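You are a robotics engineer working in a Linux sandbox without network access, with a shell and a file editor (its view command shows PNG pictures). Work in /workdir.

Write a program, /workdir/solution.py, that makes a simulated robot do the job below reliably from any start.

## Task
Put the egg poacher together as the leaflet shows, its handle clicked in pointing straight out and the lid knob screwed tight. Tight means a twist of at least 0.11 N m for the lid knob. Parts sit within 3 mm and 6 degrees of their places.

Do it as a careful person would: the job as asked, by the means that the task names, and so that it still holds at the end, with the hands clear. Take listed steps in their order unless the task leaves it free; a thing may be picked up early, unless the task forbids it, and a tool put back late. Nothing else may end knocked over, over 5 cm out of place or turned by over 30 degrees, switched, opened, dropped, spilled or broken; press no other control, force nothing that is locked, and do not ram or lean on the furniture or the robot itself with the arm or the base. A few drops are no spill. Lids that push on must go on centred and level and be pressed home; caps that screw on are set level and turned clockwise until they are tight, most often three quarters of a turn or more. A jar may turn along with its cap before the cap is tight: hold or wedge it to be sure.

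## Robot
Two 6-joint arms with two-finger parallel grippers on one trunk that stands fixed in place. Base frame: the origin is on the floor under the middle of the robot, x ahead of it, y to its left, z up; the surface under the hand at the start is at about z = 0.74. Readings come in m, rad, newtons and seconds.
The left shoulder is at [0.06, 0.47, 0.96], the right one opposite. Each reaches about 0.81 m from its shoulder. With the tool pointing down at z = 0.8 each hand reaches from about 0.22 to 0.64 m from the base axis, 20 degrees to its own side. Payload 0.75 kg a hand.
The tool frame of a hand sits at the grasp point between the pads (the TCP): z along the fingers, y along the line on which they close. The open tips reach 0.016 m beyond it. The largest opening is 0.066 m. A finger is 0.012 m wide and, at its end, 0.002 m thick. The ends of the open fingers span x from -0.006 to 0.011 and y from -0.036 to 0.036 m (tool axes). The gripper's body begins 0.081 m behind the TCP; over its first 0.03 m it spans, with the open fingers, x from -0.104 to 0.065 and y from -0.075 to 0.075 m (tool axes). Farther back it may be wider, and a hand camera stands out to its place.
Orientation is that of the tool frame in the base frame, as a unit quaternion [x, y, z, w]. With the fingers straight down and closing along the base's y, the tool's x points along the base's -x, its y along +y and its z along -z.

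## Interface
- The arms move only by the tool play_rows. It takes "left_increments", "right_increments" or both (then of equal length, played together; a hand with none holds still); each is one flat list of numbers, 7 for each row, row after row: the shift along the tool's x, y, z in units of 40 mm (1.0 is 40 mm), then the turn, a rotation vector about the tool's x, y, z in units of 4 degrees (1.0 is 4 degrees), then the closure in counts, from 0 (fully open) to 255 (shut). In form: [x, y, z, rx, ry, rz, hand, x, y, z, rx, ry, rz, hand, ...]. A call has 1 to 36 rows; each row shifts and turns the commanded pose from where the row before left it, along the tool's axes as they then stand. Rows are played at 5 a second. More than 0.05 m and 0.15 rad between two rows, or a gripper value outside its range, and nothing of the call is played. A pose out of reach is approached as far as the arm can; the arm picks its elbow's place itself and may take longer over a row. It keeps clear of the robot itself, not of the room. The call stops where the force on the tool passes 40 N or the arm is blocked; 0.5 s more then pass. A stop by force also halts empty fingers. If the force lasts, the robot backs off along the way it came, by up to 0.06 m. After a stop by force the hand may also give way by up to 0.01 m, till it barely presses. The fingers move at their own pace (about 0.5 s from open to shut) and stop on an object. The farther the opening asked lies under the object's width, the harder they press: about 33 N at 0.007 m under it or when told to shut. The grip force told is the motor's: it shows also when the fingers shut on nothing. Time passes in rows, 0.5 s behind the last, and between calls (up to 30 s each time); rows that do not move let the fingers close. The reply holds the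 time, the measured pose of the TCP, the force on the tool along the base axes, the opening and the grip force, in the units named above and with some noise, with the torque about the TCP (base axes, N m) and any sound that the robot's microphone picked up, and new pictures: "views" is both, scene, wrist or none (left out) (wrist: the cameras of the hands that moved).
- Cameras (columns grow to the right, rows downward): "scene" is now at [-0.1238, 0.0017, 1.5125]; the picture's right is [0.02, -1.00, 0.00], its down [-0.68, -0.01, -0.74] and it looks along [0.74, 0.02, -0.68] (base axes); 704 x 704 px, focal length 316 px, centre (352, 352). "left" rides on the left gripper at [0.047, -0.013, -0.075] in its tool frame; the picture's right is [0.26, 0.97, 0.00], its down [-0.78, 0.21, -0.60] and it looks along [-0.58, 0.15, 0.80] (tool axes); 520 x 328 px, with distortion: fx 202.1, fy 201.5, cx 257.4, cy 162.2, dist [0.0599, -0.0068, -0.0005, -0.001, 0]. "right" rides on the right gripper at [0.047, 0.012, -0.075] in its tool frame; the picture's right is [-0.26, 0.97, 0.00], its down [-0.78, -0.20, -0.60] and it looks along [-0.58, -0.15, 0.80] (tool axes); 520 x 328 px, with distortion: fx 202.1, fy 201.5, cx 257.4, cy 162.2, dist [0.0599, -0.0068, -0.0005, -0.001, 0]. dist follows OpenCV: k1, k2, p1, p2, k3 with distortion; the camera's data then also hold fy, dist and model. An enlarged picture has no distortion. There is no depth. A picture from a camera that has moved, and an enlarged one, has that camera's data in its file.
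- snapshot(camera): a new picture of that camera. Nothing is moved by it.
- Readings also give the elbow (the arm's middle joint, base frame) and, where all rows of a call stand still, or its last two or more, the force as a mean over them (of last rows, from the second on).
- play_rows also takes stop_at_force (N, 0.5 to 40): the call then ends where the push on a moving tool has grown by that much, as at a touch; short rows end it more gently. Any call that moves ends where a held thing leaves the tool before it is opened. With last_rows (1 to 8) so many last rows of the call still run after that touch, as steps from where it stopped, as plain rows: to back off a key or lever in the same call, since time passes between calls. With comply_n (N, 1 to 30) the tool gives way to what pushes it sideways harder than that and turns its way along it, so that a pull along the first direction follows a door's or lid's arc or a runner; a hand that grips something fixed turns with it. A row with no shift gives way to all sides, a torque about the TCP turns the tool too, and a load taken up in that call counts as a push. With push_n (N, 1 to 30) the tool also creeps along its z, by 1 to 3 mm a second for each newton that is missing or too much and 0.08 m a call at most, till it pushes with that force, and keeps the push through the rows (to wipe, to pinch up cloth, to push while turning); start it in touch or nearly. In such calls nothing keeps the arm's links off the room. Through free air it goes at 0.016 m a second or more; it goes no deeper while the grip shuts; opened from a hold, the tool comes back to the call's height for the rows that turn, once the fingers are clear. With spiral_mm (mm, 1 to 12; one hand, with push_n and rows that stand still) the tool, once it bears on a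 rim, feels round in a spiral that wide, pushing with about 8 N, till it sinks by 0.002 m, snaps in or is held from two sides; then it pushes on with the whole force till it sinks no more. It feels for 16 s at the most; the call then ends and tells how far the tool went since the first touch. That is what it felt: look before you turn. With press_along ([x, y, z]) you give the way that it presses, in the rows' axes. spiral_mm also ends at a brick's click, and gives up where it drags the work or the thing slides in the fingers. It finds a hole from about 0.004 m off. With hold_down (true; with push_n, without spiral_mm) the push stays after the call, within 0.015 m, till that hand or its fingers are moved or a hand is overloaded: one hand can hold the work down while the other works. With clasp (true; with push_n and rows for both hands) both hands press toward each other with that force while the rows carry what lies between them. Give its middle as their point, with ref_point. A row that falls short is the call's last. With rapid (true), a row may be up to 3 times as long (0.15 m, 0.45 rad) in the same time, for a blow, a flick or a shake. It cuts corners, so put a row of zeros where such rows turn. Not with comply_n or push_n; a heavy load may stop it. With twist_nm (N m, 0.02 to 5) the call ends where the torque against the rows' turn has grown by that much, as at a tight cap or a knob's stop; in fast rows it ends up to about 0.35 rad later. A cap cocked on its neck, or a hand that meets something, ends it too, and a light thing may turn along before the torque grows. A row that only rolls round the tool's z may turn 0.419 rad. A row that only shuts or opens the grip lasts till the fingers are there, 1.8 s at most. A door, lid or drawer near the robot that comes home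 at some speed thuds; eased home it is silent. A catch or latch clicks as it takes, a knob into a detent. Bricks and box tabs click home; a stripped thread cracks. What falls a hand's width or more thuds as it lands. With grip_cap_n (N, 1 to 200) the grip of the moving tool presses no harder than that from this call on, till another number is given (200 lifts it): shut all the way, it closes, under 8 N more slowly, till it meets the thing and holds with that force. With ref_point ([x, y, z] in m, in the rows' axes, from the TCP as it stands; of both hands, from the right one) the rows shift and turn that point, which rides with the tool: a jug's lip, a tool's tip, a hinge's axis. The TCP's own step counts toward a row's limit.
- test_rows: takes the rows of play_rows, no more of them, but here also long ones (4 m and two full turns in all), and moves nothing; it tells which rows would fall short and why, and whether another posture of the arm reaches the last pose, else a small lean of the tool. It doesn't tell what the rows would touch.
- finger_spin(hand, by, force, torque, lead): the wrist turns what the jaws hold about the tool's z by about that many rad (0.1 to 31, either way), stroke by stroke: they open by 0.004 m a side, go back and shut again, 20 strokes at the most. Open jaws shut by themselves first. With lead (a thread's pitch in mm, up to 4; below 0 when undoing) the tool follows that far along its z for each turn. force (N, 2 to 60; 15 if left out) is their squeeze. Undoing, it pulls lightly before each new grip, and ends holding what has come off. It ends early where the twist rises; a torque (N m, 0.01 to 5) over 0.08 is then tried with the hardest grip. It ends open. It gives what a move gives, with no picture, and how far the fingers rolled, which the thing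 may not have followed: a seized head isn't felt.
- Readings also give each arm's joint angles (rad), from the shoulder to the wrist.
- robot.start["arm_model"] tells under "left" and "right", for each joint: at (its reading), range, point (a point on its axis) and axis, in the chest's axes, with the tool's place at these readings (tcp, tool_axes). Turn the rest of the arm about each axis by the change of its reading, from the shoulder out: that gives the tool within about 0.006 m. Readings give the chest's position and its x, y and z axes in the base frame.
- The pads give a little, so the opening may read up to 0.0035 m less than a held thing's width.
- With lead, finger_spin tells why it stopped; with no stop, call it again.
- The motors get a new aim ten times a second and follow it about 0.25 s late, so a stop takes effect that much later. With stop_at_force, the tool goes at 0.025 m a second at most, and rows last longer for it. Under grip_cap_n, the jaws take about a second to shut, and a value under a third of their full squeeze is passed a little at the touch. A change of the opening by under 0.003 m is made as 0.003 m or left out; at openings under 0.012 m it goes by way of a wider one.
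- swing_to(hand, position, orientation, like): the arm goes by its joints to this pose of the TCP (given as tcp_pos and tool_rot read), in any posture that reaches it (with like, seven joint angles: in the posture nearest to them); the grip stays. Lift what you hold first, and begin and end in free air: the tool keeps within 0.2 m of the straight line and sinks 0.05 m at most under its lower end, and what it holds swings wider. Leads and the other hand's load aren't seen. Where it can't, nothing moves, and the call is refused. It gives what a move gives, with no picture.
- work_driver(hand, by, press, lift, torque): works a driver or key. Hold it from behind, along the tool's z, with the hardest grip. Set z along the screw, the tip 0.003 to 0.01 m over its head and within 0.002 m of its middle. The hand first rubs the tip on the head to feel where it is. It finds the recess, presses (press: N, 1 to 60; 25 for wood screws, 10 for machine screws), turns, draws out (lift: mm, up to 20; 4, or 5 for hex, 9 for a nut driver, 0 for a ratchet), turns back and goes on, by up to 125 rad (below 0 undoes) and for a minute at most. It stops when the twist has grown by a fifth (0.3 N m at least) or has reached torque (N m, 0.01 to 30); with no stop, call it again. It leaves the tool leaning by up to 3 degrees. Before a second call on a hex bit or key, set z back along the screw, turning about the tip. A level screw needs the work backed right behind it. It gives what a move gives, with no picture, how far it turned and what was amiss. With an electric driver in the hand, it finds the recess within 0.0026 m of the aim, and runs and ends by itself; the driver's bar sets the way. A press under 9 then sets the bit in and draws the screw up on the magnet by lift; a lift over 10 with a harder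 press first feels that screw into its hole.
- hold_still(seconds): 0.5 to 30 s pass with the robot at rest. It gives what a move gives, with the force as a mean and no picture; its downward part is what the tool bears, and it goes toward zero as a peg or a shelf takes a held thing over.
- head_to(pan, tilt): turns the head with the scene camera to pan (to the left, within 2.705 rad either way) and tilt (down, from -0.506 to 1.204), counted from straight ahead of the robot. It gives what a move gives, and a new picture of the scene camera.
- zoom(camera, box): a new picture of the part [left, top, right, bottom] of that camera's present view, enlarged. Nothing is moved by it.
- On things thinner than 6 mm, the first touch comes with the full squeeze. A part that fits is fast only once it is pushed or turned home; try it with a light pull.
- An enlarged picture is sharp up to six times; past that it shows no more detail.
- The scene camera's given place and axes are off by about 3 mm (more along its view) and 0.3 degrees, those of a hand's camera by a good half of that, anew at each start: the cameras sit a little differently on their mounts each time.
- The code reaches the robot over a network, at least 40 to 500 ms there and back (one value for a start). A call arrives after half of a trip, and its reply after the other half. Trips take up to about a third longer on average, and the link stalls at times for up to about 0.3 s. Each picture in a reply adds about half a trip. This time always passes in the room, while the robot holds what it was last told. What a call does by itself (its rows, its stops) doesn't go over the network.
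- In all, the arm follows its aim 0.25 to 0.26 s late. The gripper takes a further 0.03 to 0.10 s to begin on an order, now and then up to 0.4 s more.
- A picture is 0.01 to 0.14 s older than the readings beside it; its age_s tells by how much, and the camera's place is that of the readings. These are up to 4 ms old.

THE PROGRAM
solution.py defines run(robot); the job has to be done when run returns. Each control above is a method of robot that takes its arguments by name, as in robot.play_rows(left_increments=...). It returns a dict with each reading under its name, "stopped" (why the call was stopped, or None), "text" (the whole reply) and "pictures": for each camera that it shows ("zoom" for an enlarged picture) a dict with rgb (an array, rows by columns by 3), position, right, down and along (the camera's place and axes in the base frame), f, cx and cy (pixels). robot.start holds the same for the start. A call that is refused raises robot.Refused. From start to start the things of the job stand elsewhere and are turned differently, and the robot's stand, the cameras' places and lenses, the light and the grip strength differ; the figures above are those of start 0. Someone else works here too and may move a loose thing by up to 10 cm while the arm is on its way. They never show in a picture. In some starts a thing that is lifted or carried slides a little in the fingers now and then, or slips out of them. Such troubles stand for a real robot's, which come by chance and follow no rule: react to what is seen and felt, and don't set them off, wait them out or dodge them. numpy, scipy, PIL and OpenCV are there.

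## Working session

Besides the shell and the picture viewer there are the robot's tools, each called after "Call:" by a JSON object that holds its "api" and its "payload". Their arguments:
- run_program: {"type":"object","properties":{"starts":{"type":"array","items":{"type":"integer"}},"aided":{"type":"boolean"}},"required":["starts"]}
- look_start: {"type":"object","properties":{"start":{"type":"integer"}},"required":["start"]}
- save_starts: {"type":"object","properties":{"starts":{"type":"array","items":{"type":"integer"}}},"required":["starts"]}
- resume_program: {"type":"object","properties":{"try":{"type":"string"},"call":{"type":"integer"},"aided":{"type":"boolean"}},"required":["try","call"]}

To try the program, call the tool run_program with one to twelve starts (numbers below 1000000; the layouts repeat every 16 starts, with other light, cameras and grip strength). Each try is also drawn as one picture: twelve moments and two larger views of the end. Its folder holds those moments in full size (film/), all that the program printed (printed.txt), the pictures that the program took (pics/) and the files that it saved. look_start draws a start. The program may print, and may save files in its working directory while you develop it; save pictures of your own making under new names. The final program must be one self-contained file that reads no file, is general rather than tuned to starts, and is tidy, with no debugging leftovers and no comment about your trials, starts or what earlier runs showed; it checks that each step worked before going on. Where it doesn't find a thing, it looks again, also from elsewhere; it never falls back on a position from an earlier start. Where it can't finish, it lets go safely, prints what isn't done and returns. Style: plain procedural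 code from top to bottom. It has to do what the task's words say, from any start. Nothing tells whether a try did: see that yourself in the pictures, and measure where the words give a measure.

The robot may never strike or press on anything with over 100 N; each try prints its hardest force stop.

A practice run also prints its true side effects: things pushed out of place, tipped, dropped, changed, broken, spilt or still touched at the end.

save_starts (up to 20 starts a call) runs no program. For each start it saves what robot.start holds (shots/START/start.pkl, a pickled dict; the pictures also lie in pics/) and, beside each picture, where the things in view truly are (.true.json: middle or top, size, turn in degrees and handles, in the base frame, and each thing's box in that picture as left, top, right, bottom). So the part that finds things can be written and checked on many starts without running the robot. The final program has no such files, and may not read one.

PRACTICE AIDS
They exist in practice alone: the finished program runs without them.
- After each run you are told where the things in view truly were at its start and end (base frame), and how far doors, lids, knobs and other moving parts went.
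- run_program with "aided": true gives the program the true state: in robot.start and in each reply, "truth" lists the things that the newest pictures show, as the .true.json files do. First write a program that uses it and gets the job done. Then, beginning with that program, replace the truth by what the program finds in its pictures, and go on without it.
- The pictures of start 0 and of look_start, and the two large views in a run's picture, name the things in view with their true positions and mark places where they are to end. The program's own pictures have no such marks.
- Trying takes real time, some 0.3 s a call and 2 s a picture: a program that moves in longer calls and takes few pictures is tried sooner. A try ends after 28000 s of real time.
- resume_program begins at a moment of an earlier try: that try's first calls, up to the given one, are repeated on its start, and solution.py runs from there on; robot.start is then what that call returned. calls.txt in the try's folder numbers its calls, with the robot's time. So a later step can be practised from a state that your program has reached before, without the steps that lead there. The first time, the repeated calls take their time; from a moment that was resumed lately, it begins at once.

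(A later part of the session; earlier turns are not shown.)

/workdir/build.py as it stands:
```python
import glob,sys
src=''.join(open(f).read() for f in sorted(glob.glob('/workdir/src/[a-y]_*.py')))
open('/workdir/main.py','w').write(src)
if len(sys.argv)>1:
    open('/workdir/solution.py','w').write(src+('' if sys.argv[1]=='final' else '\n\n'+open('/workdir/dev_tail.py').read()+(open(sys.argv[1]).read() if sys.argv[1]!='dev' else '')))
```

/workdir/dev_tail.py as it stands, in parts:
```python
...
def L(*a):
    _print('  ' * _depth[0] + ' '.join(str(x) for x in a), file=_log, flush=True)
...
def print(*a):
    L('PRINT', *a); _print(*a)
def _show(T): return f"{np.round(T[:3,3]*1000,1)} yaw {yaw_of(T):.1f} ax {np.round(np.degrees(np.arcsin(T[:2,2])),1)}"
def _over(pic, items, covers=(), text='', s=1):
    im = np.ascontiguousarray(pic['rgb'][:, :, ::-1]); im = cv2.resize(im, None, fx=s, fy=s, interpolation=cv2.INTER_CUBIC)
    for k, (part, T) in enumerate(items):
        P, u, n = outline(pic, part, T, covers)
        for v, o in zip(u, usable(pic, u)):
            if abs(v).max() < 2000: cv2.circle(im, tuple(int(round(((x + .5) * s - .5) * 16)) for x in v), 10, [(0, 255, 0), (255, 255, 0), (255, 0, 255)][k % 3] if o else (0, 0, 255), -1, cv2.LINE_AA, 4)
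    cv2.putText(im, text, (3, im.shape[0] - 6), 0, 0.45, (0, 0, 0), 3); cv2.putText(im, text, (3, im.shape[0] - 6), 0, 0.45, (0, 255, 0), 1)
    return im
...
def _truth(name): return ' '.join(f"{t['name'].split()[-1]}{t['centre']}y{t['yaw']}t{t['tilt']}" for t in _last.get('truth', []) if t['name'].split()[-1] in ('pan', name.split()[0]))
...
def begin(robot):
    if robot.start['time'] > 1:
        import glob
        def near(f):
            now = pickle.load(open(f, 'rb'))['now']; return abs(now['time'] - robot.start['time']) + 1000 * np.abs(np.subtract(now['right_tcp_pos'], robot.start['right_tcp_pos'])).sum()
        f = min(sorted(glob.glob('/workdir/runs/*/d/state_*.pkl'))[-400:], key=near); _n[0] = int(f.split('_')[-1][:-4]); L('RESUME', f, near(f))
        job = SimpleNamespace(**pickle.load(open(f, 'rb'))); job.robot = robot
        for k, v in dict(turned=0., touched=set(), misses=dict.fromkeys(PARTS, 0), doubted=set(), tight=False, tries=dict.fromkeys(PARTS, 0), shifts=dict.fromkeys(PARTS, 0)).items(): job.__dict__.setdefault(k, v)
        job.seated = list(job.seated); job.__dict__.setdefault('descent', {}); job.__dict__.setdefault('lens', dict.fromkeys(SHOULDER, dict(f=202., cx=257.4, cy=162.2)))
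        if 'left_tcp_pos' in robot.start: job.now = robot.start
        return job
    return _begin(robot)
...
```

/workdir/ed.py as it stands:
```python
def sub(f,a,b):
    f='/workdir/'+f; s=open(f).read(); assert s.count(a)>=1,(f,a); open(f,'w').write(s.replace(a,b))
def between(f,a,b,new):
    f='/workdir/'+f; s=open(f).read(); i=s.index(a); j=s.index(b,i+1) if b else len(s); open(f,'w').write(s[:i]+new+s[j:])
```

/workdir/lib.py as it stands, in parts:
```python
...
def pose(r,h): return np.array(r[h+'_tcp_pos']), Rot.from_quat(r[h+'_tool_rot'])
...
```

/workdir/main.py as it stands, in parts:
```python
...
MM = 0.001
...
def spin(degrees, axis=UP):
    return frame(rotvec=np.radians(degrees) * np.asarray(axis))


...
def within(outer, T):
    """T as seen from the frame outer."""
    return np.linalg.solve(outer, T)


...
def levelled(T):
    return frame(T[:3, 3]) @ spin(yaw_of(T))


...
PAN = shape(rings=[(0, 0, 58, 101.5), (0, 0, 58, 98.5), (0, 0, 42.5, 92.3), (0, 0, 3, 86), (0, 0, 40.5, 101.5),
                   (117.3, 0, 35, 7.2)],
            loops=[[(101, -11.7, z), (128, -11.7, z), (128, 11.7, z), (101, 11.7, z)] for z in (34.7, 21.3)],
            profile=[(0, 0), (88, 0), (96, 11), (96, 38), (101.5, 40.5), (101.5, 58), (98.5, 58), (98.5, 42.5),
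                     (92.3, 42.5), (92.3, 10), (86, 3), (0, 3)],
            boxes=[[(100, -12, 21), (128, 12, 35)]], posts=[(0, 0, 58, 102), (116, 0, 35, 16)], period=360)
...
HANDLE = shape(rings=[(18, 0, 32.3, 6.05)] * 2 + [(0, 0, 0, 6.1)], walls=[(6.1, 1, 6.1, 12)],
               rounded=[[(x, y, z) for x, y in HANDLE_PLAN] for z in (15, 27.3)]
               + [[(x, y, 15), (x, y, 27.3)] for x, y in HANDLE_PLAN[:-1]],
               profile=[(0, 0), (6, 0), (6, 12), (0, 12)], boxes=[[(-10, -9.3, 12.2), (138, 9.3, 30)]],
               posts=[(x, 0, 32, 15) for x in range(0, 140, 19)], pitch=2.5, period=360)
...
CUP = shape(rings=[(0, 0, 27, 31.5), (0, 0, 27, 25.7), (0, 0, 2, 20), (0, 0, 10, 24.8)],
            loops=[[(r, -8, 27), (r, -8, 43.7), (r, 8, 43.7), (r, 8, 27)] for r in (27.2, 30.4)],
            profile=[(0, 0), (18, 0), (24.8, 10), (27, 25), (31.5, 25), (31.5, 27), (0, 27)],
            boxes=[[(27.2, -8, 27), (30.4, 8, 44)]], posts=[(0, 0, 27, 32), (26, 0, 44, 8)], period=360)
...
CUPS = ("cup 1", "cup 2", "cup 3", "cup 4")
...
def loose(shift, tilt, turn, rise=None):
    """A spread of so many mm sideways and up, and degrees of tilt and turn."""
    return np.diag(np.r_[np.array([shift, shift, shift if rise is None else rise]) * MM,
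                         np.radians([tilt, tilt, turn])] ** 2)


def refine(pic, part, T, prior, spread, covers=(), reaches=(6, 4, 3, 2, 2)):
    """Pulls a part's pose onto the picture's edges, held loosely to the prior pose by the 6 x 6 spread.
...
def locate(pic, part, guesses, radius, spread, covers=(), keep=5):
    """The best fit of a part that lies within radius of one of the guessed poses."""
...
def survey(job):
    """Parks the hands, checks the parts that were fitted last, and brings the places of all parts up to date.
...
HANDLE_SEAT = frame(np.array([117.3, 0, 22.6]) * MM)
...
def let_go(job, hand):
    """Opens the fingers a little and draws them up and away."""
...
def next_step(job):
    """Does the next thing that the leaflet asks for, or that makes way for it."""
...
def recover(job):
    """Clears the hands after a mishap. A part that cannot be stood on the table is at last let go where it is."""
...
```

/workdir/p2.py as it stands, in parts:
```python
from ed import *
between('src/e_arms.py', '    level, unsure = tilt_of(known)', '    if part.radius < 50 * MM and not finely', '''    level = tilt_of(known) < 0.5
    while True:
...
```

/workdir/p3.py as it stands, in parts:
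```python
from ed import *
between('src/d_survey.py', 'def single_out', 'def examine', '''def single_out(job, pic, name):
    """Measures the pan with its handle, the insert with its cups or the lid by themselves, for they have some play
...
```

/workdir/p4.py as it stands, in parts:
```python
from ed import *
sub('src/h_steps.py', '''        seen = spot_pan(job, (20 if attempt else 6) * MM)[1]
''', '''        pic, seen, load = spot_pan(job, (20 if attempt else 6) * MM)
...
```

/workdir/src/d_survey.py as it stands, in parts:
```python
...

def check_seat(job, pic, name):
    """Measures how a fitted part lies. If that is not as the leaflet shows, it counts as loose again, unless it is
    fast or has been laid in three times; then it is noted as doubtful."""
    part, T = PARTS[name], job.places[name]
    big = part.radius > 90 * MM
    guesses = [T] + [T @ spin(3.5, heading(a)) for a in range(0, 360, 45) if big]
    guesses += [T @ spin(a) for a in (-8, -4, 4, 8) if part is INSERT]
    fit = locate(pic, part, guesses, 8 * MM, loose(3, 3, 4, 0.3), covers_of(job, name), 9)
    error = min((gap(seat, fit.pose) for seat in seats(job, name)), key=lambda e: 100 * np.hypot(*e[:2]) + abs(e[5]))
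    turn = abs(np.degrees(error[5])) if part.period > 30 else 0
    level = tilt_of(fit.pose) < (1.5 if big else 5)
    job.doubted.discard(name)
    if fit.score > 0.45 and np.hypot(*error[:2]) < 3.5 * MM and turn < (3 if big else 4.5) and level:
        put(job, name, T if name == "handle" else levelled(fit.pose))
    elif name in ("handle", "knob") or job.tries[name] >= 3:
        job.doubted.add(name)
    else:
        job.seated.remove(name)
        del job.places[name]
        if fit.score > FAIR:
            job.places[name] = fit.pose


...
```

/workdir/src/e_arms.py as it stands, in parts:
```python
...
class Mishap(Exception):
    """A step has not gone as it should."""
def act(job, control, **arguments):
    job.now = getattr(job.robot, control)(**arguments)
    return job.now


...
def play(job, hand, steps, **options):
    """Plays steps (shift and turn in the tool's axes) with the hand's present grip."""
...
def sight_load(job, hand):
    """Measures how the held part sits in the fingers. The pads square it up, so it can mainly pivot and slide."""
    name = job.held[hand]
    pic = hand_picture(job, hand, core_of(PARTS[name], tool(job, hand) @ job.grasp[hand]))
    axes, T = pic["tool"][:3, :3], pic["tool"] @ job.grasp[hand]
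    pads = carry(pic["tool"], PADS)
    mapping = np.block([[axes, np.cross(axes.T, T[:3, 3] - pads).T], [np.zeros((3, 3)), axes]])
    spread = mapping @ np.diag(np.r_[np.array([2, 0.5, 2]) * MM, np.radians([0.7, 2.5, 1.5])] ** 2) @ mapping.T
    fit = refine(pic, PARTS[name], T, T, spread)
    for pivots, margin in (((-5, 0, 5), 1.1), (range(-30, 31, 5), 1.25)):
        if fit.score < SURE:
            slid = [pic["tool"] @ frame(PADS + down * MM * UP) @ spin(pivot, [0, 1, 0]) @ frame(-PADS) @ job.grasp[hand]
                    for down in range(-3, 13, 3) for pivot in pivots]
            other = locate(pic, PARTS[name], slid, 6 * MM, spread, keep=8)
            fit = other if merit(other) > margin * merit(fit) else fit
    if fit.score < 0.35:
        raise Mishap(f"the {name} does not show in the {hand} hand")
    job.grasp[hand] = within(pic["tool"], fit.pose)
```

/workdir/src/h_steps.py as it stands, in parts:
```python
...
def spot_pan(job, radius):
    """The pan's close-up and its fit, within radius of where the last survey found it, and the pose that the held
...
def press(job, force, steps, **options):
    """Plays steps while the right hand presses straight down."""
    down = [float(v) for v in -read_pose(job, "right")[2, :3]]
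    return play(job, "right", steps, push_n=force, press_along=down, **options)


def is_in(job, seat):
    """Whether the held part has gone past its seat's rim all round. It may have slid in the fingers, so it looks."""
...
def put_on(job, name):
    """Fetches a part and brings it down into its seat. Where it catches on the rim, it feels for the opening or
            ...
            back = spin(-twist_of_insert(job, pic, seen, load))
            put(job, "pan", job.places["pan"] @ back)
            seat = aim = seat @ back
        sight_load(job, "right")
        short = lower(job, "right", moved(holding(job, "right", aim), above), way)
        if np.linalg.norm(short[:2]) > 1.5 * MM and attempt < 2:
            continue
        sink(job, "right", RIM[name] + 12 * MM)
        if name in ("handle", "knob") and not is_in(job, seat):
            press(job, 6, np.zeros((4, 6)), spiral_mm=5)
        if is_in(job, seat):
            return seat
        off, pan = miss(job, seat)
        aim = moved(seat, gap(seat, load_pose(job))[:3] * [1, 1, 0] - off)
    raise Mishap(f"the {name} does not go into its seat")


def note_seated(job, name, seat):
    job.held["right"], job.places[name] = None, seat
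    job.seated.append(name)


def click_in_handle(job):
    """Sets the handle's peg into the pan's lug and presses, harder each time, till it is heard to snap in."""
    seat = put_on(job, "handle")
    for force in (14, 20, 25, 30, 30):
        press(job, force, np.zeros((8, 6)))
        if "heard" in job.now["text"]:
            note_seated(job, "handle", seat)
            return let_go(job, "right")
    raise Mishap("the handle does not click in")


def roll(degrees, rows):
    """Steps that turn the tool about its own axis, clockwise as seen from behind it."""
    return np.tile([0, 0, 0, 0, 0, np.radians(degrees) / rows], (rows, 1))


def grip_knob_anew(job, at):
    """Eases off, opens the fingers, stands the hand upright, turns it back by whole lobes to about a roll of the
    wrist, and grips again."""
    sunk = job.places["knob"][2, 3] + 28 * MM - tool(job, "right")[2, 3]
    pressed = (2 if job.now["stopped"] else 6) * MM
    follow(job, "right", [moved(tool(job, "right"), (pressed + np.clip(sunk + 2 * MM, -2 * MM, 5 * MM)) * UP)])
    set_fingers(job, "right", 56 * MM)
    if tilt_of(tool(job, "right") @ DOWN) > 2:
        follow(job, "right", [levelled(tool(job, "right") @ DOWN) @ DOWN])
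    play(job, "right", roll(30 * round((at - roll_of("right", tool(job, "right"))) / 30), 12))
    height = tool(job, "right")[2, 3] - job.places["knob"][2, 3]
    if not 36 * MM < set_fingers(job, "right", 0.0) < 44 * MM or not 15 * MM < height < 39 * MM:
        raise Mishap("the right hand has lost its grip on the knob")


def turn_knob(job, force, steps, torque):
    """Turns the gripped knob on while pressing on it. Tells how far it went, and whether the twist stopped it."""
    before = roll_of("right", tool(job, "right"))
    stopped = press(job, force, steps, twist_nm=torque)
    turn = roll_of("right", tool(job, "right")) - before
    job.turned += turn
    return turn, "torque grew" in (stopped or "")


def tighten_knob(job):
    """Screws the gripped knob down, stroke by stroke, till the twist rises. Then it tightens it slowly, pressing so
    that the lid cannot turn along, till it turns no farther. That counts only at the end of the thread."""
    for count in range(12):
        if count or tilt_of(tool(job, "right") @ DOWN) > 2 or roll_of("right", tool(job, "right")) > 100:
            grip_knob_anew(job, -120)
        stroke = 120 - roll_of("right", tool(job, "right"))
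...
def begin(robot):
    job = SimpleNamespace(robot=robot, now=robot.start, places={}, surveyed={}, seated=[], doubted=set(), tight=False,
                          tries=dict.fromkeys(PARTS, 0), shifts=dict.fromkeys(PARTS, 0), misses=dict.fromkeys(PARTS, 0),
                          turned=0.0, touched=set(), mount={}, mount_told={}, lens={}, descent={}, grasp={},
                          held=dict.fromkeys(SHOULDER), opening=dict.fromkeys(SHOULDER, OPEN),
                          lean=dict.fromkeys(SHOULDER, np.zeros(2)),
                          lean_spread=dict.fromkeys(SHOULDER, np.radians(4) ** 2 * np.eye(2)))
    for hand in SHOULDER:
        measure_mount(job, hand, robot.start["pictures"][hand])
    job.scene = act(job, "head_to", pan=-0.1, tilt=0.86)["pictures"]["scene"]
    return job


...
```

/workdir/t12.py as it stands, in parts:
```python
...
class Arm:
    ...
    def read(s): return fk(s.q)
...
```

View /tmp/m.png

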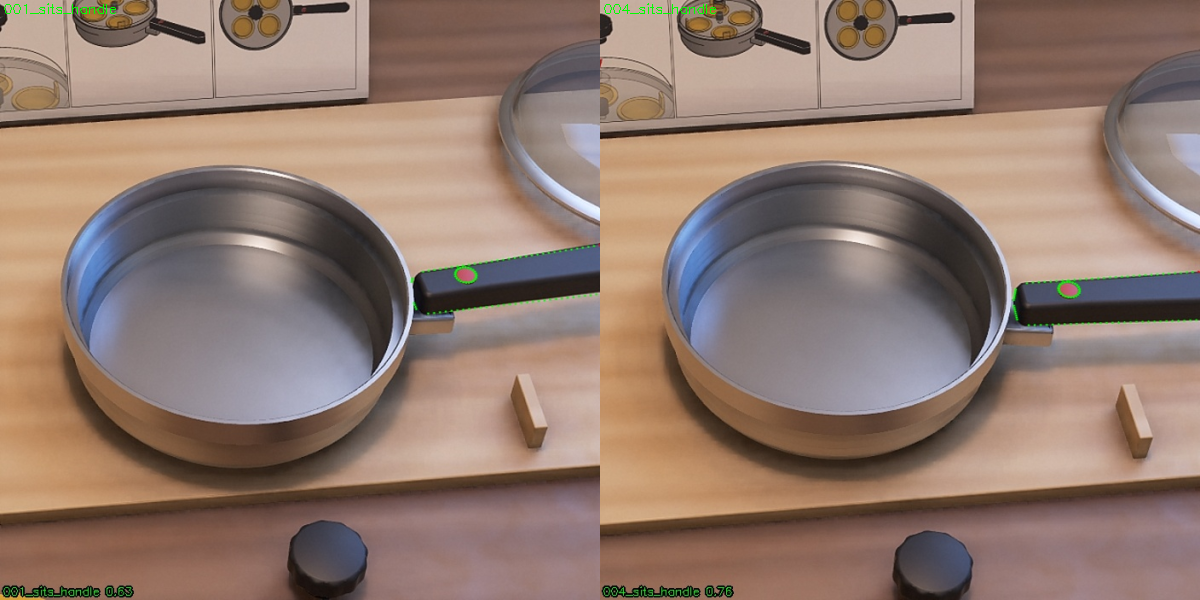

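```bash
cd /workdir && cat runs/02[5-7]_start*/log.txt | grep -o "heard[^|]*" | sort | uniq -c | sort -rn | head; cat > sp.py <<'E'
import re,glob,sys
for run in sys.argv[1:]:
  for d in sorted(glob.glob(f'runs/{run}_start*')):
    t=open(d+'/log.txt').read().split('\n'); name=None; last=None
    for k,l in enumerate(t):
        if '> put_on' in l: name=l.split()[-1]
        if 'spiral_mm' in l:
            pre=[x for x in t[k-3:k] if 'off seat' in x][-1]; post=[x for x in t[k:k+8] if 'off seat' in x][0]
            t0=[x for x in t[k-12:k] if ' play ' in x][-1]
            f=lambda x:re.sub(' +',' ',x.split('off seat')[1])[:26]
            print(d[8:],name,f(pre),'->',f(post),int(re.search(r' t(\d+)',l)[1])-int(re.search(r' t(\d+)',t0)[1]),'s',l.split('5}')[1].replace('the right tool went since the first touch','')[:110])
E
python3 sp.py 026 027 | sort -k2,2 -s
```

```text
     34 heard: snap
_start17 handle  False [-0.2 0.2 13.6 -0.4 ->  True [ 4.2 2.1 3.5 -0.4 0 6 s  stopped in row 4 (right hand): it sank and bears again, or is held from two sides; the commanded pose is now 
_start19 handle  False [ 0.7 -1.9 14.2 0.2 ->  True [-2.4 -7.8 4.4 0.7 - 18 s   : [-0.0034, -0.006, -0.0007]
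_start20 handle  False [-0.5 1.3 12.6 -0.1 ->  True [-0.4 1.3 3. -0.4 -0 3 s  stopped in row 4 (right hand): it sank and bears again, or is held from two sides; the commanded pose is now 
_start23 handle  False [-0.8 -1.1 14.2 0.  ->  True [ 1.4 2. 2.4 -0.1 0. 7 s  stopped in row 4 (right hand): it sank and bears again, or is held from two sides; the commanded pose is now 
_start24 handle  False [-0.1 0.8 14.2 -0.2 ->  True [ 0.4 1. 4.6 -0.4 0. 4 s  stopped in row 4 (right hand): it sank and bears again, or is held from two sides; the commanded pose is now 
_start26 handle  False [-0.5 -0. 12.7 0.1  ->  True [-5.9 1. 1. 0.6 0.4  9 s  stopped in row 4 (right hand): it sank and bears again, or is held from two sides; the commanded pose is now 
_start28 handle  False [-1.4 -0. 13.7 1.2  ->  True [-0.8 2.5 2.3 1.2 0. 3 s  stopped in row 4 (right hand): it sank and bears again, or is held from two sides; the commanded pose is now 
_start30 handle  False [ 2.6 1. 13.1 0.6 - ->  True [ 2.1 0.6 3.3 0.7 -0 6 s  stopped in row 4 (right hand): it sank and bears again, or is held from two sides; the commanded pose is now 
_start36 handle  False [ 0.5 -0.1 13.7 -0. ->  True [ 0.9 -0.5 4. 0. -0. 3 s  stopped in row 4 (right hand): it sank and bears again, or is held from two sides; the commanded pose is now 
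_start39 handle  False [ 0.5 2.5 11.4 0.6  ->  True [-4. -3.1 0.9 0.7 -1 18 s   : [-0.0034, -0.0055, -0.0016]
_start41 handle  False [ 0.3 0.2 14.8 -0.  ->  True [ 0.4 -0.6 3.8 -0.1  6 s  stopped in row 4 (right hand): it sank and bears again, or is held from two sides; the commanded pose is now 
_start42 handle  False [ 0.4 0.3 12.6 0.7  ->  True [-2.1 4. 0.6 0.4 -0. 14 s  stopped in row 4 (right hand): it sank and bears again, or is held from two sides; the commanded pose is now 
_start43 handle  False [-0.4 1.3 14.4 3.5  ->  True [-4.1 -2.4 3. 3.5 0. 6 s  stopped in row 4 (right hand): it sank and bears again, or is held from two sides; the commanded pose is now 
_start16 knob  False [-0.2 -0.3 10.5 -0. ->  True [-2.3 -6.7 4.7 0.2 - 8 s  stopped in row 4 (right hand): it sank and bears again, or is held from two sides; the commanded pose is now 
_start17 knob  False [ 1.4 2. 11.7 0.2 - ->  True [-1.5 -2.4 4.5 0.7 - 8 s  stopped in row 4 (right hand): it sank and bears again, or is held from two sides; the commanded pose is now 
_start19 knob  False [ 0. -1.1 8.5 0.3 0 ->  True [-0.2 -1.4 3.6 0.5 - 3 s  stopped in row 4 (right hand): it sank and bears again, or is held from two sides; the commanded pose is now 
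_start22 knob  False [-0.1 0. 11.6 0.1 0 ->  True [-0.3 2.6 4.9 0.6 0. 6 s  stopped in row 4 (right hand): it sank and bears again, or is held from two sides; the commanded pose is now 
_start23 knob  False [-0.3 0.1 12. 0.2 - ->  True [-3.4 -0.1 4.9 0.6 - 6 s  stopped in row 4 (right hand): it sank and bears again, or is held from two sides; the commanded pose is now 
_start24 knob  False [ 0.6 0.2 13.4 0. 0 ->  False [-1.7 -3.1 13. 0.6  18 s   : [-0.0025, -0.0037, 0.0]
_start25 knob  False [-0. 0.2 12. -0.4 0 ->  True [-2.8 -4.2 5.4 0.2 0 8 s  stopped in row 4 (right hand): it sank and bears again, or is held from two sides; the commanded pose is now 
_start26 knob  False [-1. 1.3 11. 0.3 0. ->  True [-5. -3.4 4.1 0.5 0. 8 s  stopped in row 4 (right hand): it sank and bears again, or is held from two sides; the commanded pose is now 
_start27 knob  False [-0.3 0.1 12.5 -0.3 ->  True [-3.6 -2.2 5.8 1. -0 8 s  stopped in row 4 (right hand): it sank and bears again, or is held from two sides; the commanded pose is now 
_start28 knob  False [-1. 0.6 10.5 0.2 0 ->  True [-3.5 -2.9 3.4 1. 0. 8 s  stopped in row 4 (right hand): it sank and bears again, or is held from two sides; the commanded pose is now 
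_start30 knob  False [ 0.3 -0.1 11.3 0.1 ->  True [-1.8 -5.4 3.9 0.5 - 8 s  stopped in row 4 (right hand): it sank and bears again, or is held from two sides; the commanded pose is now 
_start31 knob  False [ 0.7 -0.9 12. -0.4 ->  True [-2.7 -4.2 5. -0.6 - 8 s  stopped in row 4 (right hand): it sank and bears again, or is held from two sides; the commanded pose is now 
_start36 knob  False [-0.9 -0.9 8.3 0.2  ->  True [-1.9 -0.6 3.1 0.2 0 4 s  stopped in row 4 (right hand): it sank and bears again, or is held from two sides; the commanded pose is now 
_start38 knob  False [ 0.3 -0.9 11.4 -0. ->  True [-2.2 3.8 4.5 0. 0.3 15 s  stopped in row 4 (right hand): it sank and bears again, or is held from two sides; the commanded pose is now 
_start39 knob  False [ 2.2 1.2 11.5 0.5  ->  False [ 1.9 -6.5 11.6 0.5 18 s   : [-0.0003, -0.0079, 0.0002]
_start42 knob  False [ 1.2 1.9 12.4 -0.  ->  True [ 1.9 -2.7 4.4 -0.3  14 s  stopped in row 4 (right hand): it sank and bears again, or is held from two sides; the commanded pose is now 
_start43 knob  False [-0. 1. 12. -0.4 -0 ->  True [-5.3 -1.1 5.3 -0.5  8 s  stopped in row 4 (right hand): it sank and bears again, or is held from two sides; the commanded pose is now 
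```

```bash
cd /workdir && cat ed.py && cat > p5.py <<'E'
from ed import *
sub('src/e_arms.py','''    job.now = getattr(job.robot, control)(**arguments)
''','''    job.now = getattr(job.robot, control)(**arguments)
    job.snapped |= "heard: snap" in job.now["text"]
''')
sub('src/e_arms.py','''    if fit.score < 0.35:
        raise Mishap(f"the {name} does not show in the {hand} hand")
''','''    if fit.score < 0.35:
        raise Mishap(f"the {name} does not show in the {hand} hand")
    if name in CUPS:
        swivel = mapping @ np.diag(np.r_[np.array([4, 0.3, 6]) * MM, np.radians([3, 20, 8])] ** 2) @ mapping.T
        fit = refine(pic, CUP, fit.pose, T, swivel, reaches=(2, 3, 2, 2))
''')
sub('src/h_steps.py','''        if name in ("handle", "knob") and not is_in(job, seat):
            press(job, 6, np.zeros((4, 6)), spiral_mm=5)
''','''        for feeling in ({}, {"spiral_mm": 5}):
            if name in ("handle", "knob") and not is_in(job, seat):
                press(job, 7, np.zeros((6, 6)), **feeling)
''')
between('src/h_steps.py','def click_in_handle(job):','def grip_knob_anew','''def roll(degrees, rows):
    """Steps that turn the tool about its own axis, clockwise as seen from behind it."""
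    return np.tile([0, 0, 0, 0, 0, np.radians(degrees) / rows], (rows, 1))


def straighten_handle(job):
    """Swings the handle about its peg till it points straight out, for the pan may have turned as the peg went in."""
    for _ in range(6):
        pic, pan, load = spot_pan(job, 30 * MM)
        load[2, 3] = pan.pose[2, 3] + HANDLE_SEAT[2, 3] + 2 * MM
        handle = locate(pic, HANDLE, [load @ spin(a) for a in (-3, 0, 3)], 12 * MM, loose(4, 0.7, 2, 0.7))
        if pan.score < 0.35 or handle.score < 0.3:
            break
        skew = skew_of(pan.pose, handle.pose)
        if abs(skew) < 2 or job.snapped:
            return
        play(job, "right", roll(skew, 6))
    raise Mishap("the handle cannot be set straight")


def click_in_handle(job):
    """Sets the handle's peg into the pan's lug and presses, harder each time, till it is heard to snap in."""
    job.snapped = False
    seat = put_on(job, "handle")
    straighten_handle(job)
    for force in (14, 20, 25, 30, 30):
        if not job.snapped:
            press(job, force, np.zeros((8, 6)))
    if not job.snapped:
        raise Mishap("the handle does not click in")
    note_seated(job, "handle", seat)
    let_go(job, "right")


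''')
sub('src/d_survey.py','''def check_seat(job, pic, name):''','''def skew_of(pan, handle):
    """By how many degrees the handle is turned anticlockwise from pointing straight away from the pan's middle."""
    x, y, _ = within(levelled(handle), pan)[:3, 3]
    return np.degrees(np.arctan2(y, -x))


def check_seat(job, pic, name):''')
sub('src/h_steps.py','''turned=0.0, touched=set(), mount={}, mount_told={}, lens={}, descent={}, grasp={},
''','''snapped=False, turned=0.0, touched=set(), mount={}, mount_told={}, lens={}, descent={},
                          grasp={},
''')
E
python3 p5.py; grep -n "def roll\b\|def roll(" src/*.py; sed -n '/^def click_in_handle/,/^def turn_knob/p' src/h_steps.py
```

```text
def sub(f,a,b):
    f='/workdir/'+f; s=open(f).read(); assert s.count(a)>=1,(f,a); open(f,'w').write(s.replace(a,b))
def between(f,a,b,new):
    f='/workdir/'+f; s=open(f).read(); i=s.index(a); j=s.index(b,i+1) if b else len(s); open(f,'w').write(s[:i]+new+s[j:])
src/h_steps.py:121:def roll(degrees, rows):
def click_in_handle(job):
    """Sets the handle's peg into the pan's lug and presses, harder each time, till it is heard to snap in."""
    job.snapped = False
    seat = put_on(job, "handle")
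    straighten_handle(job)
    for force in (14, 20, 25, 30, 30):
        if not job.snapped:
            press(job, force, np.zeros((8, 6)))
    if not job.snapped:
        raise Mishap("the handle does not click in")
    note_seated(job, "handle", seat)
    let_go(job, "right")


def grip_knob_anew(job, at):
    """Eases off, opens the fingers, stands the hand upright, turns it back by whole lobes to about a roll of the
    wrist, and grips again."""
    sunk = job.places["knob"][2, 3] + 28 * MM - tool(job, "right")[2, 3]
    pressed = (2 if job.now["stopped"] else 6) * MM
    follow(job, "right", [moved(tool(job, "right"), (pressed + np.clip(sunk + 2 * MM, -2 * MM, 5 * MM)) * UP)])
    set_fingers(job, "right", 56 * MM)
    if tilt_of(tool(job, "right") @ DOWN) > 2:
        follow(job, "right", [levelled(tool(job, "right") @ DOWN) @ DOWN])
    play(job, "right", roll(30 * round((at - roll_of("right", tool(job, "right"))) / 30), 12))
    height = tool(job, "right")[2, 3] - job.places["knob"][2, 3]
    if not 36 * MM < set_fingers(job, "right", 0.0) < 44 * MM or not 15 * MM < height < 39 * MM:
        raise Mishap("the right hand has lost its grip on the knob")


def turn_knob(job, force, steps, torque):
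```

```bash
cd /workdir && cat >> dev_tail.py <<'E'
_skew_of = skew_of
def skew_of(pan, handle):
    s = _skew_of(pan, handle); _pn[0] += 1; f = f"d/{_pn[0]:03d}_skew"; pic = _last['zoom']
    cv2.imwrite(f + '.jpg', _over(pic, [(PAN, pan), (HANDLE, handle)], (), f'{f[2:]} {s:.1f}'))
    L(f, f"skew {s:.1f} score {_last['locate'].score:.2f}", _show(pan), _show(handle), _truth('handle'))
    return s
E
sed -i 's/for k, v in dict(turned=0.,/for k, v in dict(snapped=False, turned=0.,/' dev_tail.py
cat > x7.py <<'E'

_straighten = straighten_handle
def straighten_handle(job):
    k = int(abs(job.scene['position'][0]) * 1e4) % 3
    L('UPSET', (-9, 9, 0)[k])
    if k < 2: play(job, 'right', roll((-9, 9)[k], 6))
    _straighten(job)
def _run(robot):
    job = begin(robot)
    for _ in range(20):
        try:
            survey(job)
            if job.seated: break
            next_step(job)
        except Mishap as m:
            print(m); recover(job)
    L('TRUTH1', _truth('handle'))
E
python3 build.py x7.py
```

```text
(no output)
```

Call:
{"api": "run_program", "payload": {"starts": [3,4,5,9,10,12,14,19], "aided": true}}

```text
start 3: the program ran to its end; ended at 329 s after 196 calls; force stops 0; side effects: none; picture: runs/030_start3/film.png
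truly, at the start (base frame, m): poacher insert middle [0.656, 0.236, 0.766], turned 177.0 degrees; poaching cup middle [0.478, 0.309, 0.774], turned -173.0 degrees; poaching cup middle [0.449, 0.209, 0.774], turned -21.0 degrees; poaching cup middle [0.327, 0.18, 0.762], turned 150.0 degrees; poaching cup middle [0.341, -0.3, 0.762], turned -136.0 degrees; glass poacher lid middle [0.687, -0.49, 0.782], turned -62.0 degrees; lid knob middle [0.352, -0.067, 0.754], turned -166.0 degrees; pan handle middle [0.425, -0.388, 0.775], turned -90.0 degrees; beech pastry board middle [0.55, -0.12, 0.756], turned -90.0 degrees; poacher pan middle [0.59, -0.088, 0.781], turned -90.0 degrees
truly, at the end (base frame, m): poacher insert middle [0.656, 0.236, 0.766], turned 177.0 degrees; poaching cup middle [0.478, 0.309, 0.774], turned -173.0 degrees; poaching cup middle [0.449, 0.209, 0.774], turned -21.0 degrees; poaching cup middle [0.327, 0.18, 0.762], turned 150.0 degrees; poaching cup middle [0.341, -0.3, 0.762], turned -136.0 degrees; glass poacher lid middle [0.687, -0.49, 0.782], turned -62.0 degrees; lid knob middle [0.352, -0.067, 0.754], turned -166.0 degrees; pan handle middle [0.452, -0.356, 0.791], turned -97.0 degrees; pepper pot middle [0.305, -0.805, 0.773], turned -90.0 degrees; salt pot middle [0.305, -0.885, 0.773], turned -90.0 degrees

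start 4: the program ran to its end; ended at 149 s after 92 calls; force stops 0; side effects: none; picture: runs/030_start4/film.png
truly, at the start (base frame, m): poacher insert middle [0.574, 0.191, 0.766], turned 68.0 degrees; poaching cup middle [0.372, 0.206, 0.767], turned 167.0 degrees; poaching cup middle [0.344, 0.004, 0.762], turned -96.0 degrees; poaching cup middle [0.432, -0.078, 0.774], turned 87.0 degrees; poaching cup middle [0.328, -0.223, 0.762], turned 96.0 degrees; glass poacher lid middle [0.667, -0.557, 0.782], turned 85.0 degrees; lid knob middle [0.337, -0.392, 0.754], turned -31.0 degrees; pan handle middle [0.425, -0.438, 0.775], turned -90.0 degrees; beech pastry board middle [0.55, -0.17, 0.756], turned -90.0 degrees; poacher pan middle [0.59, -0.138, 0.781], turned -90.0 degrees
truly, at the end (base frame, m): poacher insert middle [0.574, 0.191, 0.766], turned 68.0 degrees; poaching cup middle [0.372, 0.206, 0.767], turned 167.0 degrees; poaching cup middle [0.344, 0.004, 0.762], turned -96.0 degrees; poaching cup middle [0.432, -0.078, 0.774], turned 87.0 degrees; poaching cup middle [0.328, -0.223, 0.762], turned 96.0 degrees; glass poacher lid middle [0.667, -0.557, 0.782], turned 85.0 degrees; lid knob middle [0.337, -0.392, 0.754], turned -31.0 degrees; pan handle middle [0.515, -0.442, 0.791], turned -90.0 degrees; pepper pot middle [0.305, -0.855, 0.773], turned -90.0 degrees

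start 5: the program ran to its end; ended at 227 s after 127 calls; force stops 0; side effects: none; picture: runs/030_start5/film.png
truly, at the start (base frame, m): poacher insert middle [0.639, 0.143, 0.766], turned 92.0 degrees; poaching cup middle [0.383, -0.138, 0.762], turned -28.0 degrees; poaching cup middle [0.388, 0.191, 0.762], turned -85.0 degrees; poaching cup middle [0.411, 0.034, 0.762], turned 149.0 degrees; poaching cup middle [0.411, -0.26, 0.762], turned -6.0 degrees; glass poacher lid middle [0.687, -0.604, 0.784], turned 112.0 degrees; lid knob middle [0.419, -0.418, 0.754], turned -102.0 degrees; pan handle middle [0.475, -0.488, 0.775], turned -90.0 degrees; beech pastry board middle [0.6, -0.22, 0.756], turned -90.0 degrees; poacher pan middle [0.64, -0.188, 0.781], turned -90.0 degrees
truly, at the end (base frame, m): poacher insert middle [0.639, 0.143, 0.766], turned 92.0 degrees; poaching cup middle [0.383, -0.138, 0.762], turned -28.0 degrees; poaching cup middle [0.388, 0.191, 0.762], turned -85.0 degrees; poaching cup middle [0.411, 0.034, 0.762], turned 149.0 degrees; poaching cup middle [0.354, -0.267, 0.762], turned -31.0 degrees; glass poacher lid middle [0.687, -0.604, 0.784], turned 112.0 degrees; lid knob middle [0.419, -0.418, 0.754], turned -102.0 degrees; pan handle middle [0.516, -0.45, 0.791], turned -91.0 degrees

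start 9: the program ran to its end; ended at 224 s after 131 calls; force stops 0; side effects: none; picture: runs/030_start9/film.png
truly, at the start (base frame, m): poacher insert middle [0.615, 0.231, 0.766], turned -98.0 degrees; poaching cup middle [0.432, 0.215, 0.774], turned 0.0 degrees; poaching cup middle [0.35, 0.184, 0.762], turned -95.0 degrees; poaching cup middle [0.329, 0.027, 0.762], turned -71.0 degrees; poaching cup middle [0.37, -0.136, 0.767], turned -123.0 degrees; glass poacher lid middle [0.567, -0.479, 0.785], turned -7.0 degrees; lid knob middle [0.342, -0.307, 0.754], turned -106.0 degrees; pan handle middle [0.425, -0.438, 0.775], turned -90.0 degrees; beech pastry board middle [0.55, -0.17, 0.756], turned -90.0 degrees; poacher pan middle [0.59, -0.138, 0.781], turned -90.0 degrees
truly, at the end (base frame, m): poacher insert middle [0.615, 0.231, 0.766], turned -98.0 degrees; poaching cup middle [0.432, 0.215, 0.774], turned 0.0 degrees; poaching cup middle [0.35, 0.184, 0.762], turned -95.0 degrees; poaching cup middle [0.329, 0.027, 0.762], turned -71.0 degrees; poaching cup middle [0.296, -0.127, 0.762], turned -166.0 degrees; glass poacher lid middle [0.567, -0.479, 0.785], turned -7.0 degrees; lid knob middle [0.342, -0.307, 0.754], turned -106.0 degrees; pan handle middle [0.461, -0.308, 0.791], turned -89.0 degrees; pepper pot middle [0.305, -0.855, 0.773], turned -90.0 degrees

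start 10: the program ran to its end; ended at 328 s after 185 calls; force stops 0; side effects: none; picture: runs/030_start10/film.png
truly, at the start (base frame, m): poacher insert middle [0.637, 0.258, 0.766], turned -92.0 degrees; poaching cup middle [0.342, 0.28, 0.762], turned 90.0 degrees; poaching cup middle [0.346, -0.018, 0.762], turned -5.0 degrees; poaching cup middle [0.428, 0.176, 0.774], turned -145.0 degrees; poaching cup middle [0.432, -0.029, 0.774], turned 180.0 degrees; glass poacher lid middle [0.696, -0.466, 0.784], turned -95.0 degrees; lid knob middle [0.419, -0.137, 0.766], turned 98.0 degrees; pan handle middle [0.425, -0.388, 0.775], turned -90.0 degrees; poacher pan middle [0.59, -0.088, 0.781], turned -90.0 degrees; beech pastry board middle [0.55, -0.12, 0.756], turned -90.0 degrees
truly, at the end (base frame, m): poacher insert middle [0.637, 0.258, 0.766], turned -92.0 degrees; poaching cup middle [0.342, 0.28, 0.762], turned 90.0 degrees; poaching cup middle [0.346, -0.018, 0.762], turned -5.0 degrees; poaching cup middle [0.428, 0.176, 0.774], turned -145.0 degrees; poaching cup middle [0.432, -0.029, 0.774], turned -180.0 degrees; glass poacher lid middle [0.696, -0.466, 0.784], turned -95.0 degrees; lid knob middle [0.354, -0.235, 0.754], turned 100.0 degrees; pan handle middle [0.511, -0.389, 0.791], turned -86.0 degrees; pepper pot middle [0.305, -0.805, 0.773], turned -90.0 degrees; salt pot middle [0.305, -0.885, 0.773], turned -90.0 degrees
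the knob is not where it was

start 12: the program ran to its end; ended at 201 s after 130 calls; force stops 0; side effects: none; picture: runs/030_start12/film.png
truly, at the start (base frame, m): poacher insert middle [0.636, 0.251, 0.766], turned 127.0 degrees; poaching cup middle [0.346, 0.03, 0.762], turned -173.0 degrees; poaching cup middle [0.328, 0.199, 0.762], turned -153.0 degrees; poaching cup middle [0.332, -0.077, 0.762], turned 16.0 degrees; poaching cup middle [0.436, 0.152, 0.774], turned 23.0 degrees; glass poacher lid middle [0.679, -0.492, 0.782], turned 41.0 degrees; lid knob middle [0.452, -0.183, 0.766], turned -90.0 degrees; pan handle middle [0.425, -0.388, 0.775], turned -90.0 degrees; beech pastry board middle [0.55, -0.12, 0.756], turned -90.0 degrees; poacher pan middle [0.59, -0.088, 0.781], turned -90.0 degrees
truly, at the end (base frame, m): poacher insert middle [0.636, 0.251, 0.766], turned 127.0 degrees; poaching cup middle [0.346, 0.03, 0.762], turned -173.0 degrees; poaching cup middle [0.328, 0.199, 0.762], turned -153.0 degrees; poaching cup middle [0.332, -0.077, 0.762], turned 16.0 degrees; poaching cup middle [0.436, 0.152, 0.774], turned 23.0 degrees; glass poacher lid middle [0.679, -0.492, 0.782], turned 41.0 degrees; lid knob middle [0.346, -0.248, 0.754], turned -96.0 degrees; pan handle middle [0.466, -0.341, 0.791], turned -89.0 degrees; pepper pot middle [0.305, -0.805, 0.773], turned -90.0 degrees; salt pot middle [0.305, -0.885, 0.773], turned -90.0 degrees

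start 14: the program ran to its end; ended at 251 s after 145 calls; force stops 0; side effects: none; picture: runs/030_start14/film.png
truly, at the start (base frame, m): poacher insert middle [0.597, 0.249, 0.766], turned 8.0 degrees; poaching cup middle [0.416, 0.246, 0.774], turned -57.0 degrees; poaching cup middle [0.356, 0.122, 0.762], turned -54.0 degrees; poaching cup middle [0.346, -0.141, 0.762], turned 91.0 degrees; poaching cup middle [0.428, -0.312, 0.774], turned 92.0 degrees; glass poacher lid middle [0.62, -0.571, 0.785], turned 69.0 degrees; lid knob middle [0.343, -0.213, 0.754], turned 162.0 degrees; pan handle middle [0.425, -0.437, 0.775], turned -90.0 degrees; beech pastry board middle [0.55, -0.17, 0.756], turned -90.0 degrees; poacher pan middle [0.59, -0.138, 0.781], turned -90.0 degrees
truly, at the end (base frame, m): poacher insert middle [0.597, 0.249, 0.766], turned 8.0 degrees; poaching cup middle [0.416, 0.246, 0.774], turned -57.0 degrees; poaching cup middle [0.356, 0.122, 0.762], turned -54.0 degrees; poaching cup middle [0.346, -0.141, 0.762], turned 91.0 degrees; poaching cup middle [0.348, -0.304, 0.762], turned 107.0 degrees; glass poacher lid middle [0.62, -0.571, 0.785], turned 69.0 degrees; lid knob middle [0.343, -0.213, 0.754], turned 162.0 degrees; pan handle middle [0.488, -0.418, 0.791], turned -91.0 degrees; pepper pot middle [0.305, -0.855, 0.773], turned -90.0 degrees
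the cup 4 is not where it was

start 19: the program ran to its end; ended at 146 s after 101 calls; force stops 0; side effects: none; picture: runs/030_start19/film.png
truly, at the start (base frame, m): poacher insert middle [0.656, 0.236, 0.766], turned 177.0 degrees; poaching cup middle [0.478, 0.309, 0.774], turned -173.0 degrees; poaching cup middle [0.449, 0.209, 0.774], turned -21.0 degrees; poaching cup middle [0.327, 0.18, 0.762], turned 150.0 degrees; poaching cup middle [0.341, -0.3, 0.762], turned -136.0 degrees; glass poacher lid middle [0.687, -0.49, 0.782], turned -62.0 degrees; lid knob middle [0.352, -0.067, 0.754], turned -166.0 degrees; pan handle middle [0.425, -0.388, 0.775], turned -90.0 degrees; beech pastry board middle [0.55, -0.12, 0.756], turned -90.0 degrees; poacher pan middle [0.59, -0.088, 0.781], turned -90.0 degrees
truly, at the end (base frame, m): poacher insert middle [0.656, 0.236, 0.766], turned 177.0 degrees; poaching cup middle [0.478, 0.309, 0.774], turned -173.0 degrees; poaching cup middle [0.449, 0.209, 0.774], turned -21.0 degrees; poaching cup middle [0.327, 0.18, 0.762], turned 150.0 degrees; poaching cup middle [0.307, -0.219, 0.762], turned -139.0 degrees; glass poacher lid middle [0.687, -0.49, 0.782], turned -62.0 degrees; lid knob middle [0.352, -0.067, 0.754], turned -166.0 degrees; pan handle middle [0.485, -0.367, 0.791], turned -91.0 degrees; pepper pot middle [0.305, -0.805, 0.773], turned -90.0 degrees; salt pot middle [0.305, -0.885, 0.773], turned -90.0 degrees
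```

```bash
cd /workdir && for d in runs/030_start*; do echo "== $d"; grep -E "UPSET|_skew|TRUTH1|sits_h|off seat|push_n" $d/log.txt | sed -E "s/ +/ /g; s/ax \[-?0\. -?0\.\] //; s/d\///; s/.*(push_n': [0-9]+).*(spiral_mm|snap).*/\1 \2/; s/.*(push_n': [0-9]+),[^|]*\]\} *$/\1/; s/\[0\.[0-9]+, -0\.[0-9]+, 0\.[0-9]+\]//g" | awk '{l=substr($0,1,170); if (l ~ /^push/) printf "%s; ", l; else print l}' | uniq; done
```

```text
== runs/030_start10
 off seat False [-0.8 -0.7 14.1 -0.5 0.7 0.2]
push_n': 7;  off seat False [-0.6 -1.7 15. -1.6 0.6 -0.2]
push_n': 7 spiral_mm;  off seat True [ 3.3 -0.6 2.7 -1. 0.2 -0.2]
 UPSET 9
 038_skew skew -10.4 score 0.55 [ 497.4 -207.9 752.3] yaw -89.1 [ 499.7 -323.7 776.9] yaw -99.3 ax [0.4 0.8] handley-99.0t0 pany-89.0t0
 040_skew skew -2.2 score 0.57 [ 497.4 -207.9 752.3] yaw -89.1 [ 500.5 -324.1 776.9] yaw -90.7 ax [0.4 1. ] handley-90.0t0 pany-89.0t0
 042_skew skew -0.0 score 0.55 [ 497.4 -207.9 752.3] yaw -89.0 [ 500.5 -318. 776.9] yaw -88.4 ax [0.3 1.1] handley-87.0t0 pany-89.0t0
push_n': 14; push_n': 20 snap;  043_sits_handle score 0.81 True [-0.8 0. -0. 0.3 0.1 1. ]
TRUTH1 handley-86.0t0
== runs/030_start12
 off seat False [ 0.5 -0. 16. 0.3 -0.1 -0.2]
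push_n': 7;  off seat False [ 0.5 -0. 16.1 0.3 -0.1 -0.2]
push_n': 7 spiral_mm;  off seat True [ 5.1 4.6 4. 0. -0.2 0.1]
 UPSET 0
 029_skew skew -3.3 score 0.52 [ 467.2 -156. 758.8] yaw -91.6 [ 464.5 -279.1 783.5] yaw -94.6 ax [-0.1 -0. ] handley-94.0t0 pany-92.0t0
 031_skew skew -2.2 score 0.52 [ 467.2 -155.9 758.8] yaw -91.6 [ 465.7 -268.7 783.4] yaw -93.0 ax [-0.6 -0.2] handley-93.0t0 pany-92.0t0
 033_skew skew -0.5 score 0.52 [ 467.2 -155.9 758.8] yaw -91.5 [ 465.8 -269.5 783.4] yaw -91.2 ax [-1.2 -0.2] handley-91.0t0 pany-92.0t0
push_n': 14; push_n': 20 snap;  034_sits_handle score 0.78 True [ 0.2 0.6 -0. 0.9 -0.1 0.5]
TRUTH1 handley-89.0t0
== runs/030_start14
 off seat True [-0.5 -0.1 3.3 0.6 0.1 0. ]
 UPSET -9
 031_skew skew 3.6 score 0.62 [ 495.3 -224.8 757.8] yaw -92.9 [ 496.7 -342.2 782.4] yaw -85.7 ax [-0.3 -0.9] handley-86.0t0 pany-90.0t0
 033_skew skew 3.6 score 0.59 [ 495.4 -224.9 757.7] yaw -91.8 [ 496.7 -341.1 782.4] yaw -85.7 ax [-0.3 -0.7] handley-86.0t0 pany-90.0t0
 035_skew skew 0.2 score 0.56 [ 495.7 -224.8 757.7] yaw -91.8 [ 496.5 -342.5 782.3] yaw -89.4 ax [-0.4 -0.5] handley-90.0t0 pany-90.0t0
push_n': 14; push_n': 20; push_n': 25 snap;  036_sits_handle score 0.74 True [ 0.7 0.7 -0. 1. 0.4 -0.1]
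TRUTH1 handley-91.0t0
== runs/030_start19
 off seat True [ 0.9 -0.8 0.2 0.3 -0.2 -0.3]
 UPSET -9
 022_skew skew 5.1 score 0.54 [ 488.5 -176.1 758.3] yaw -87.9 [ 493.5 -293.6 782.8] yaw -82.5 ax [-0.3 -0.6] handley-83.0t0 pany-88.0t0
 024_skew skew 5.1 score 0.54 [ 488.8 -176.1 758.3] yaw -88.1 [ 493.2 -293.5 782.9] yaw -82.8 ax [-0.2 -0.5] handley-83.0t0 pany-89.0t0
 026_skew skew 2.1 score 0.60 [ 491.2 -175.9 758.3] yaw -88.6 [ 492.3 -291.3 782.8] yaw -87.3 ax [-0.4 -0.1] handley-87.0t0 pany-90.0t0
 028_skew skew 0.7 score 0.54 [ 492.6 -175.8 758.3] yaw -88.6 [ 491.9 -293.5 782.8] yaw -89.6 ax [-0.4 -0.1] handley-90.0t0 pany-91.0t0
push_n': 14; push_n': 20 snap;  029_sits_handle score 0.77 True [ 0.2 0.8 -0. 0.8 0.1 0.4]
TRUTH1 handley-91.0t0
== runs/030_start3
 off seat False [ 1.4 -0.1 12.5 0.5 -0.4 0.1]
push_n': 7;  off seat True [ 0.6 -0.2 2.9 0.3 0. 0.2]
 off seat True [ 0.6 -0.2 2.9 0.3 0. 0.2]
 UPSET 9
 039_skew skew -2.5 score 0.52 [ 465.6 -181.2 750.4] yaw -91.4 [ 452. -304.7 774.9] yaw -98.8 ax [-0.8 0. ] handley-98.0t0 pany-97.0t0
 041_skew skew -2.4 score 0.55 [ 465.6 -181. 750.4] yaw -91.4 [ 451.9 -303.7 775. ] yaw -98.8 ax [-0.7 -0.1] handley-99.0t0 pany-97.0t0
 043_skew skew -1.7 score 0.59 [ 465.6 -181. 750.4] yaw -91.2 [ 451.8 -305.8 775. ] yaw -98.0 ax [-0.7 -0.1] handley-98.0t0 pany-97.0t0
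push_n': 14; push_n': 20 snap;  044_sits_handle score 0.75 True [ 0.8 0.7 -0. 0.9 0.2 0.1]
TRUTH1 handley-97.0t0
== runs/030_start4
 off seat True [-1.1 3.3 2.3 0.1 -0.1 0.5]
 UPSET 9
 021_skew skew -6.3 score 0.60 [ 512.8 -254.7 757. ] yaw -89.0 [ 515.5 -373. 781.5] yaw -95.1 ax [ 1. -0.1] handley-95.0t0 pany-90.0t0
 023_skew skew -1.4 score 0.56 [ 512.8 -254.7 757. ] yaw -88.6 [ 514.5 -380.6 781.6] yaw -90.6 ax [ 0.5 -0.2] handley-91.0t0 pany-90.0t0
push_n': 14; push_n': 20 snap;  024_sits_handle score 0.82 True [ 1.1 0.6 -0. 1.1 -0.3 -0.3]
TRUTH1 handley-90.0t0
== runs/030_start5
 off seat False [ 1.3 -1.1 10.5 0.6 -0.4 -0.1]
push_n': 7;  off seat True [ 0.9 -1.1 1.1 0.5 -0.1 0.1]
 off seat True [ 0.9 -1.1 1.1 0.5 -0.1 0.1]
 UPSET 0
 028_skew skew -0.1 score 0.55 [ 525.1 -267.7 758.3] yaw -91.0 [ 524.5 -376.2 782.8] yaw -90.4 ax [-0.1 -0.6] handley-91.0t0 pany-92.0t0
push_n': 14; push_n': 20 snap;  029_sits_handle score 0.81 True [ 0.2 -0.2 -0. 0.7 -0.3 0.8]
TRUTH1 handley-91.0t0
== runs/030_start9
 off seat True [-0.1 1.5 2.2 0.3 -0.4 0.2]
 UPSET 9
 027_skew skew -6.2 score 0.58 [ 458.9 -121.3 757. ] yaw -90.7 [ 456.2 -238.8 781.6] yaw -97.5 ax [-0.5 -0.1] handley-98.0t0 pany-92.0t0
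 029_skew skew -4.8 score 0.55 [ 458.4 -121.3 757. ] yaw -91.3 [ 457.7 -226.9 781.6] yaw -95.2 ax [-0.5 -0.1] handley-95.0t0 pany-92.0t0
 031_skew skew 1.7 score 0.59 [ 458.2 -121.3 757. ] yaw -91.3 [ 455.4 -246.7 781.6] yaw -89.6 ax [-0.3 -0.4] handley-90.0t0 pany-91.0t0
push_n': 14; push_n': 20 snap;  032_sits_handle score 0.73 True [-0.8 0.4 -0. 0.3 -0. 1.1]
TRUTH1 handley-89.0t0
```

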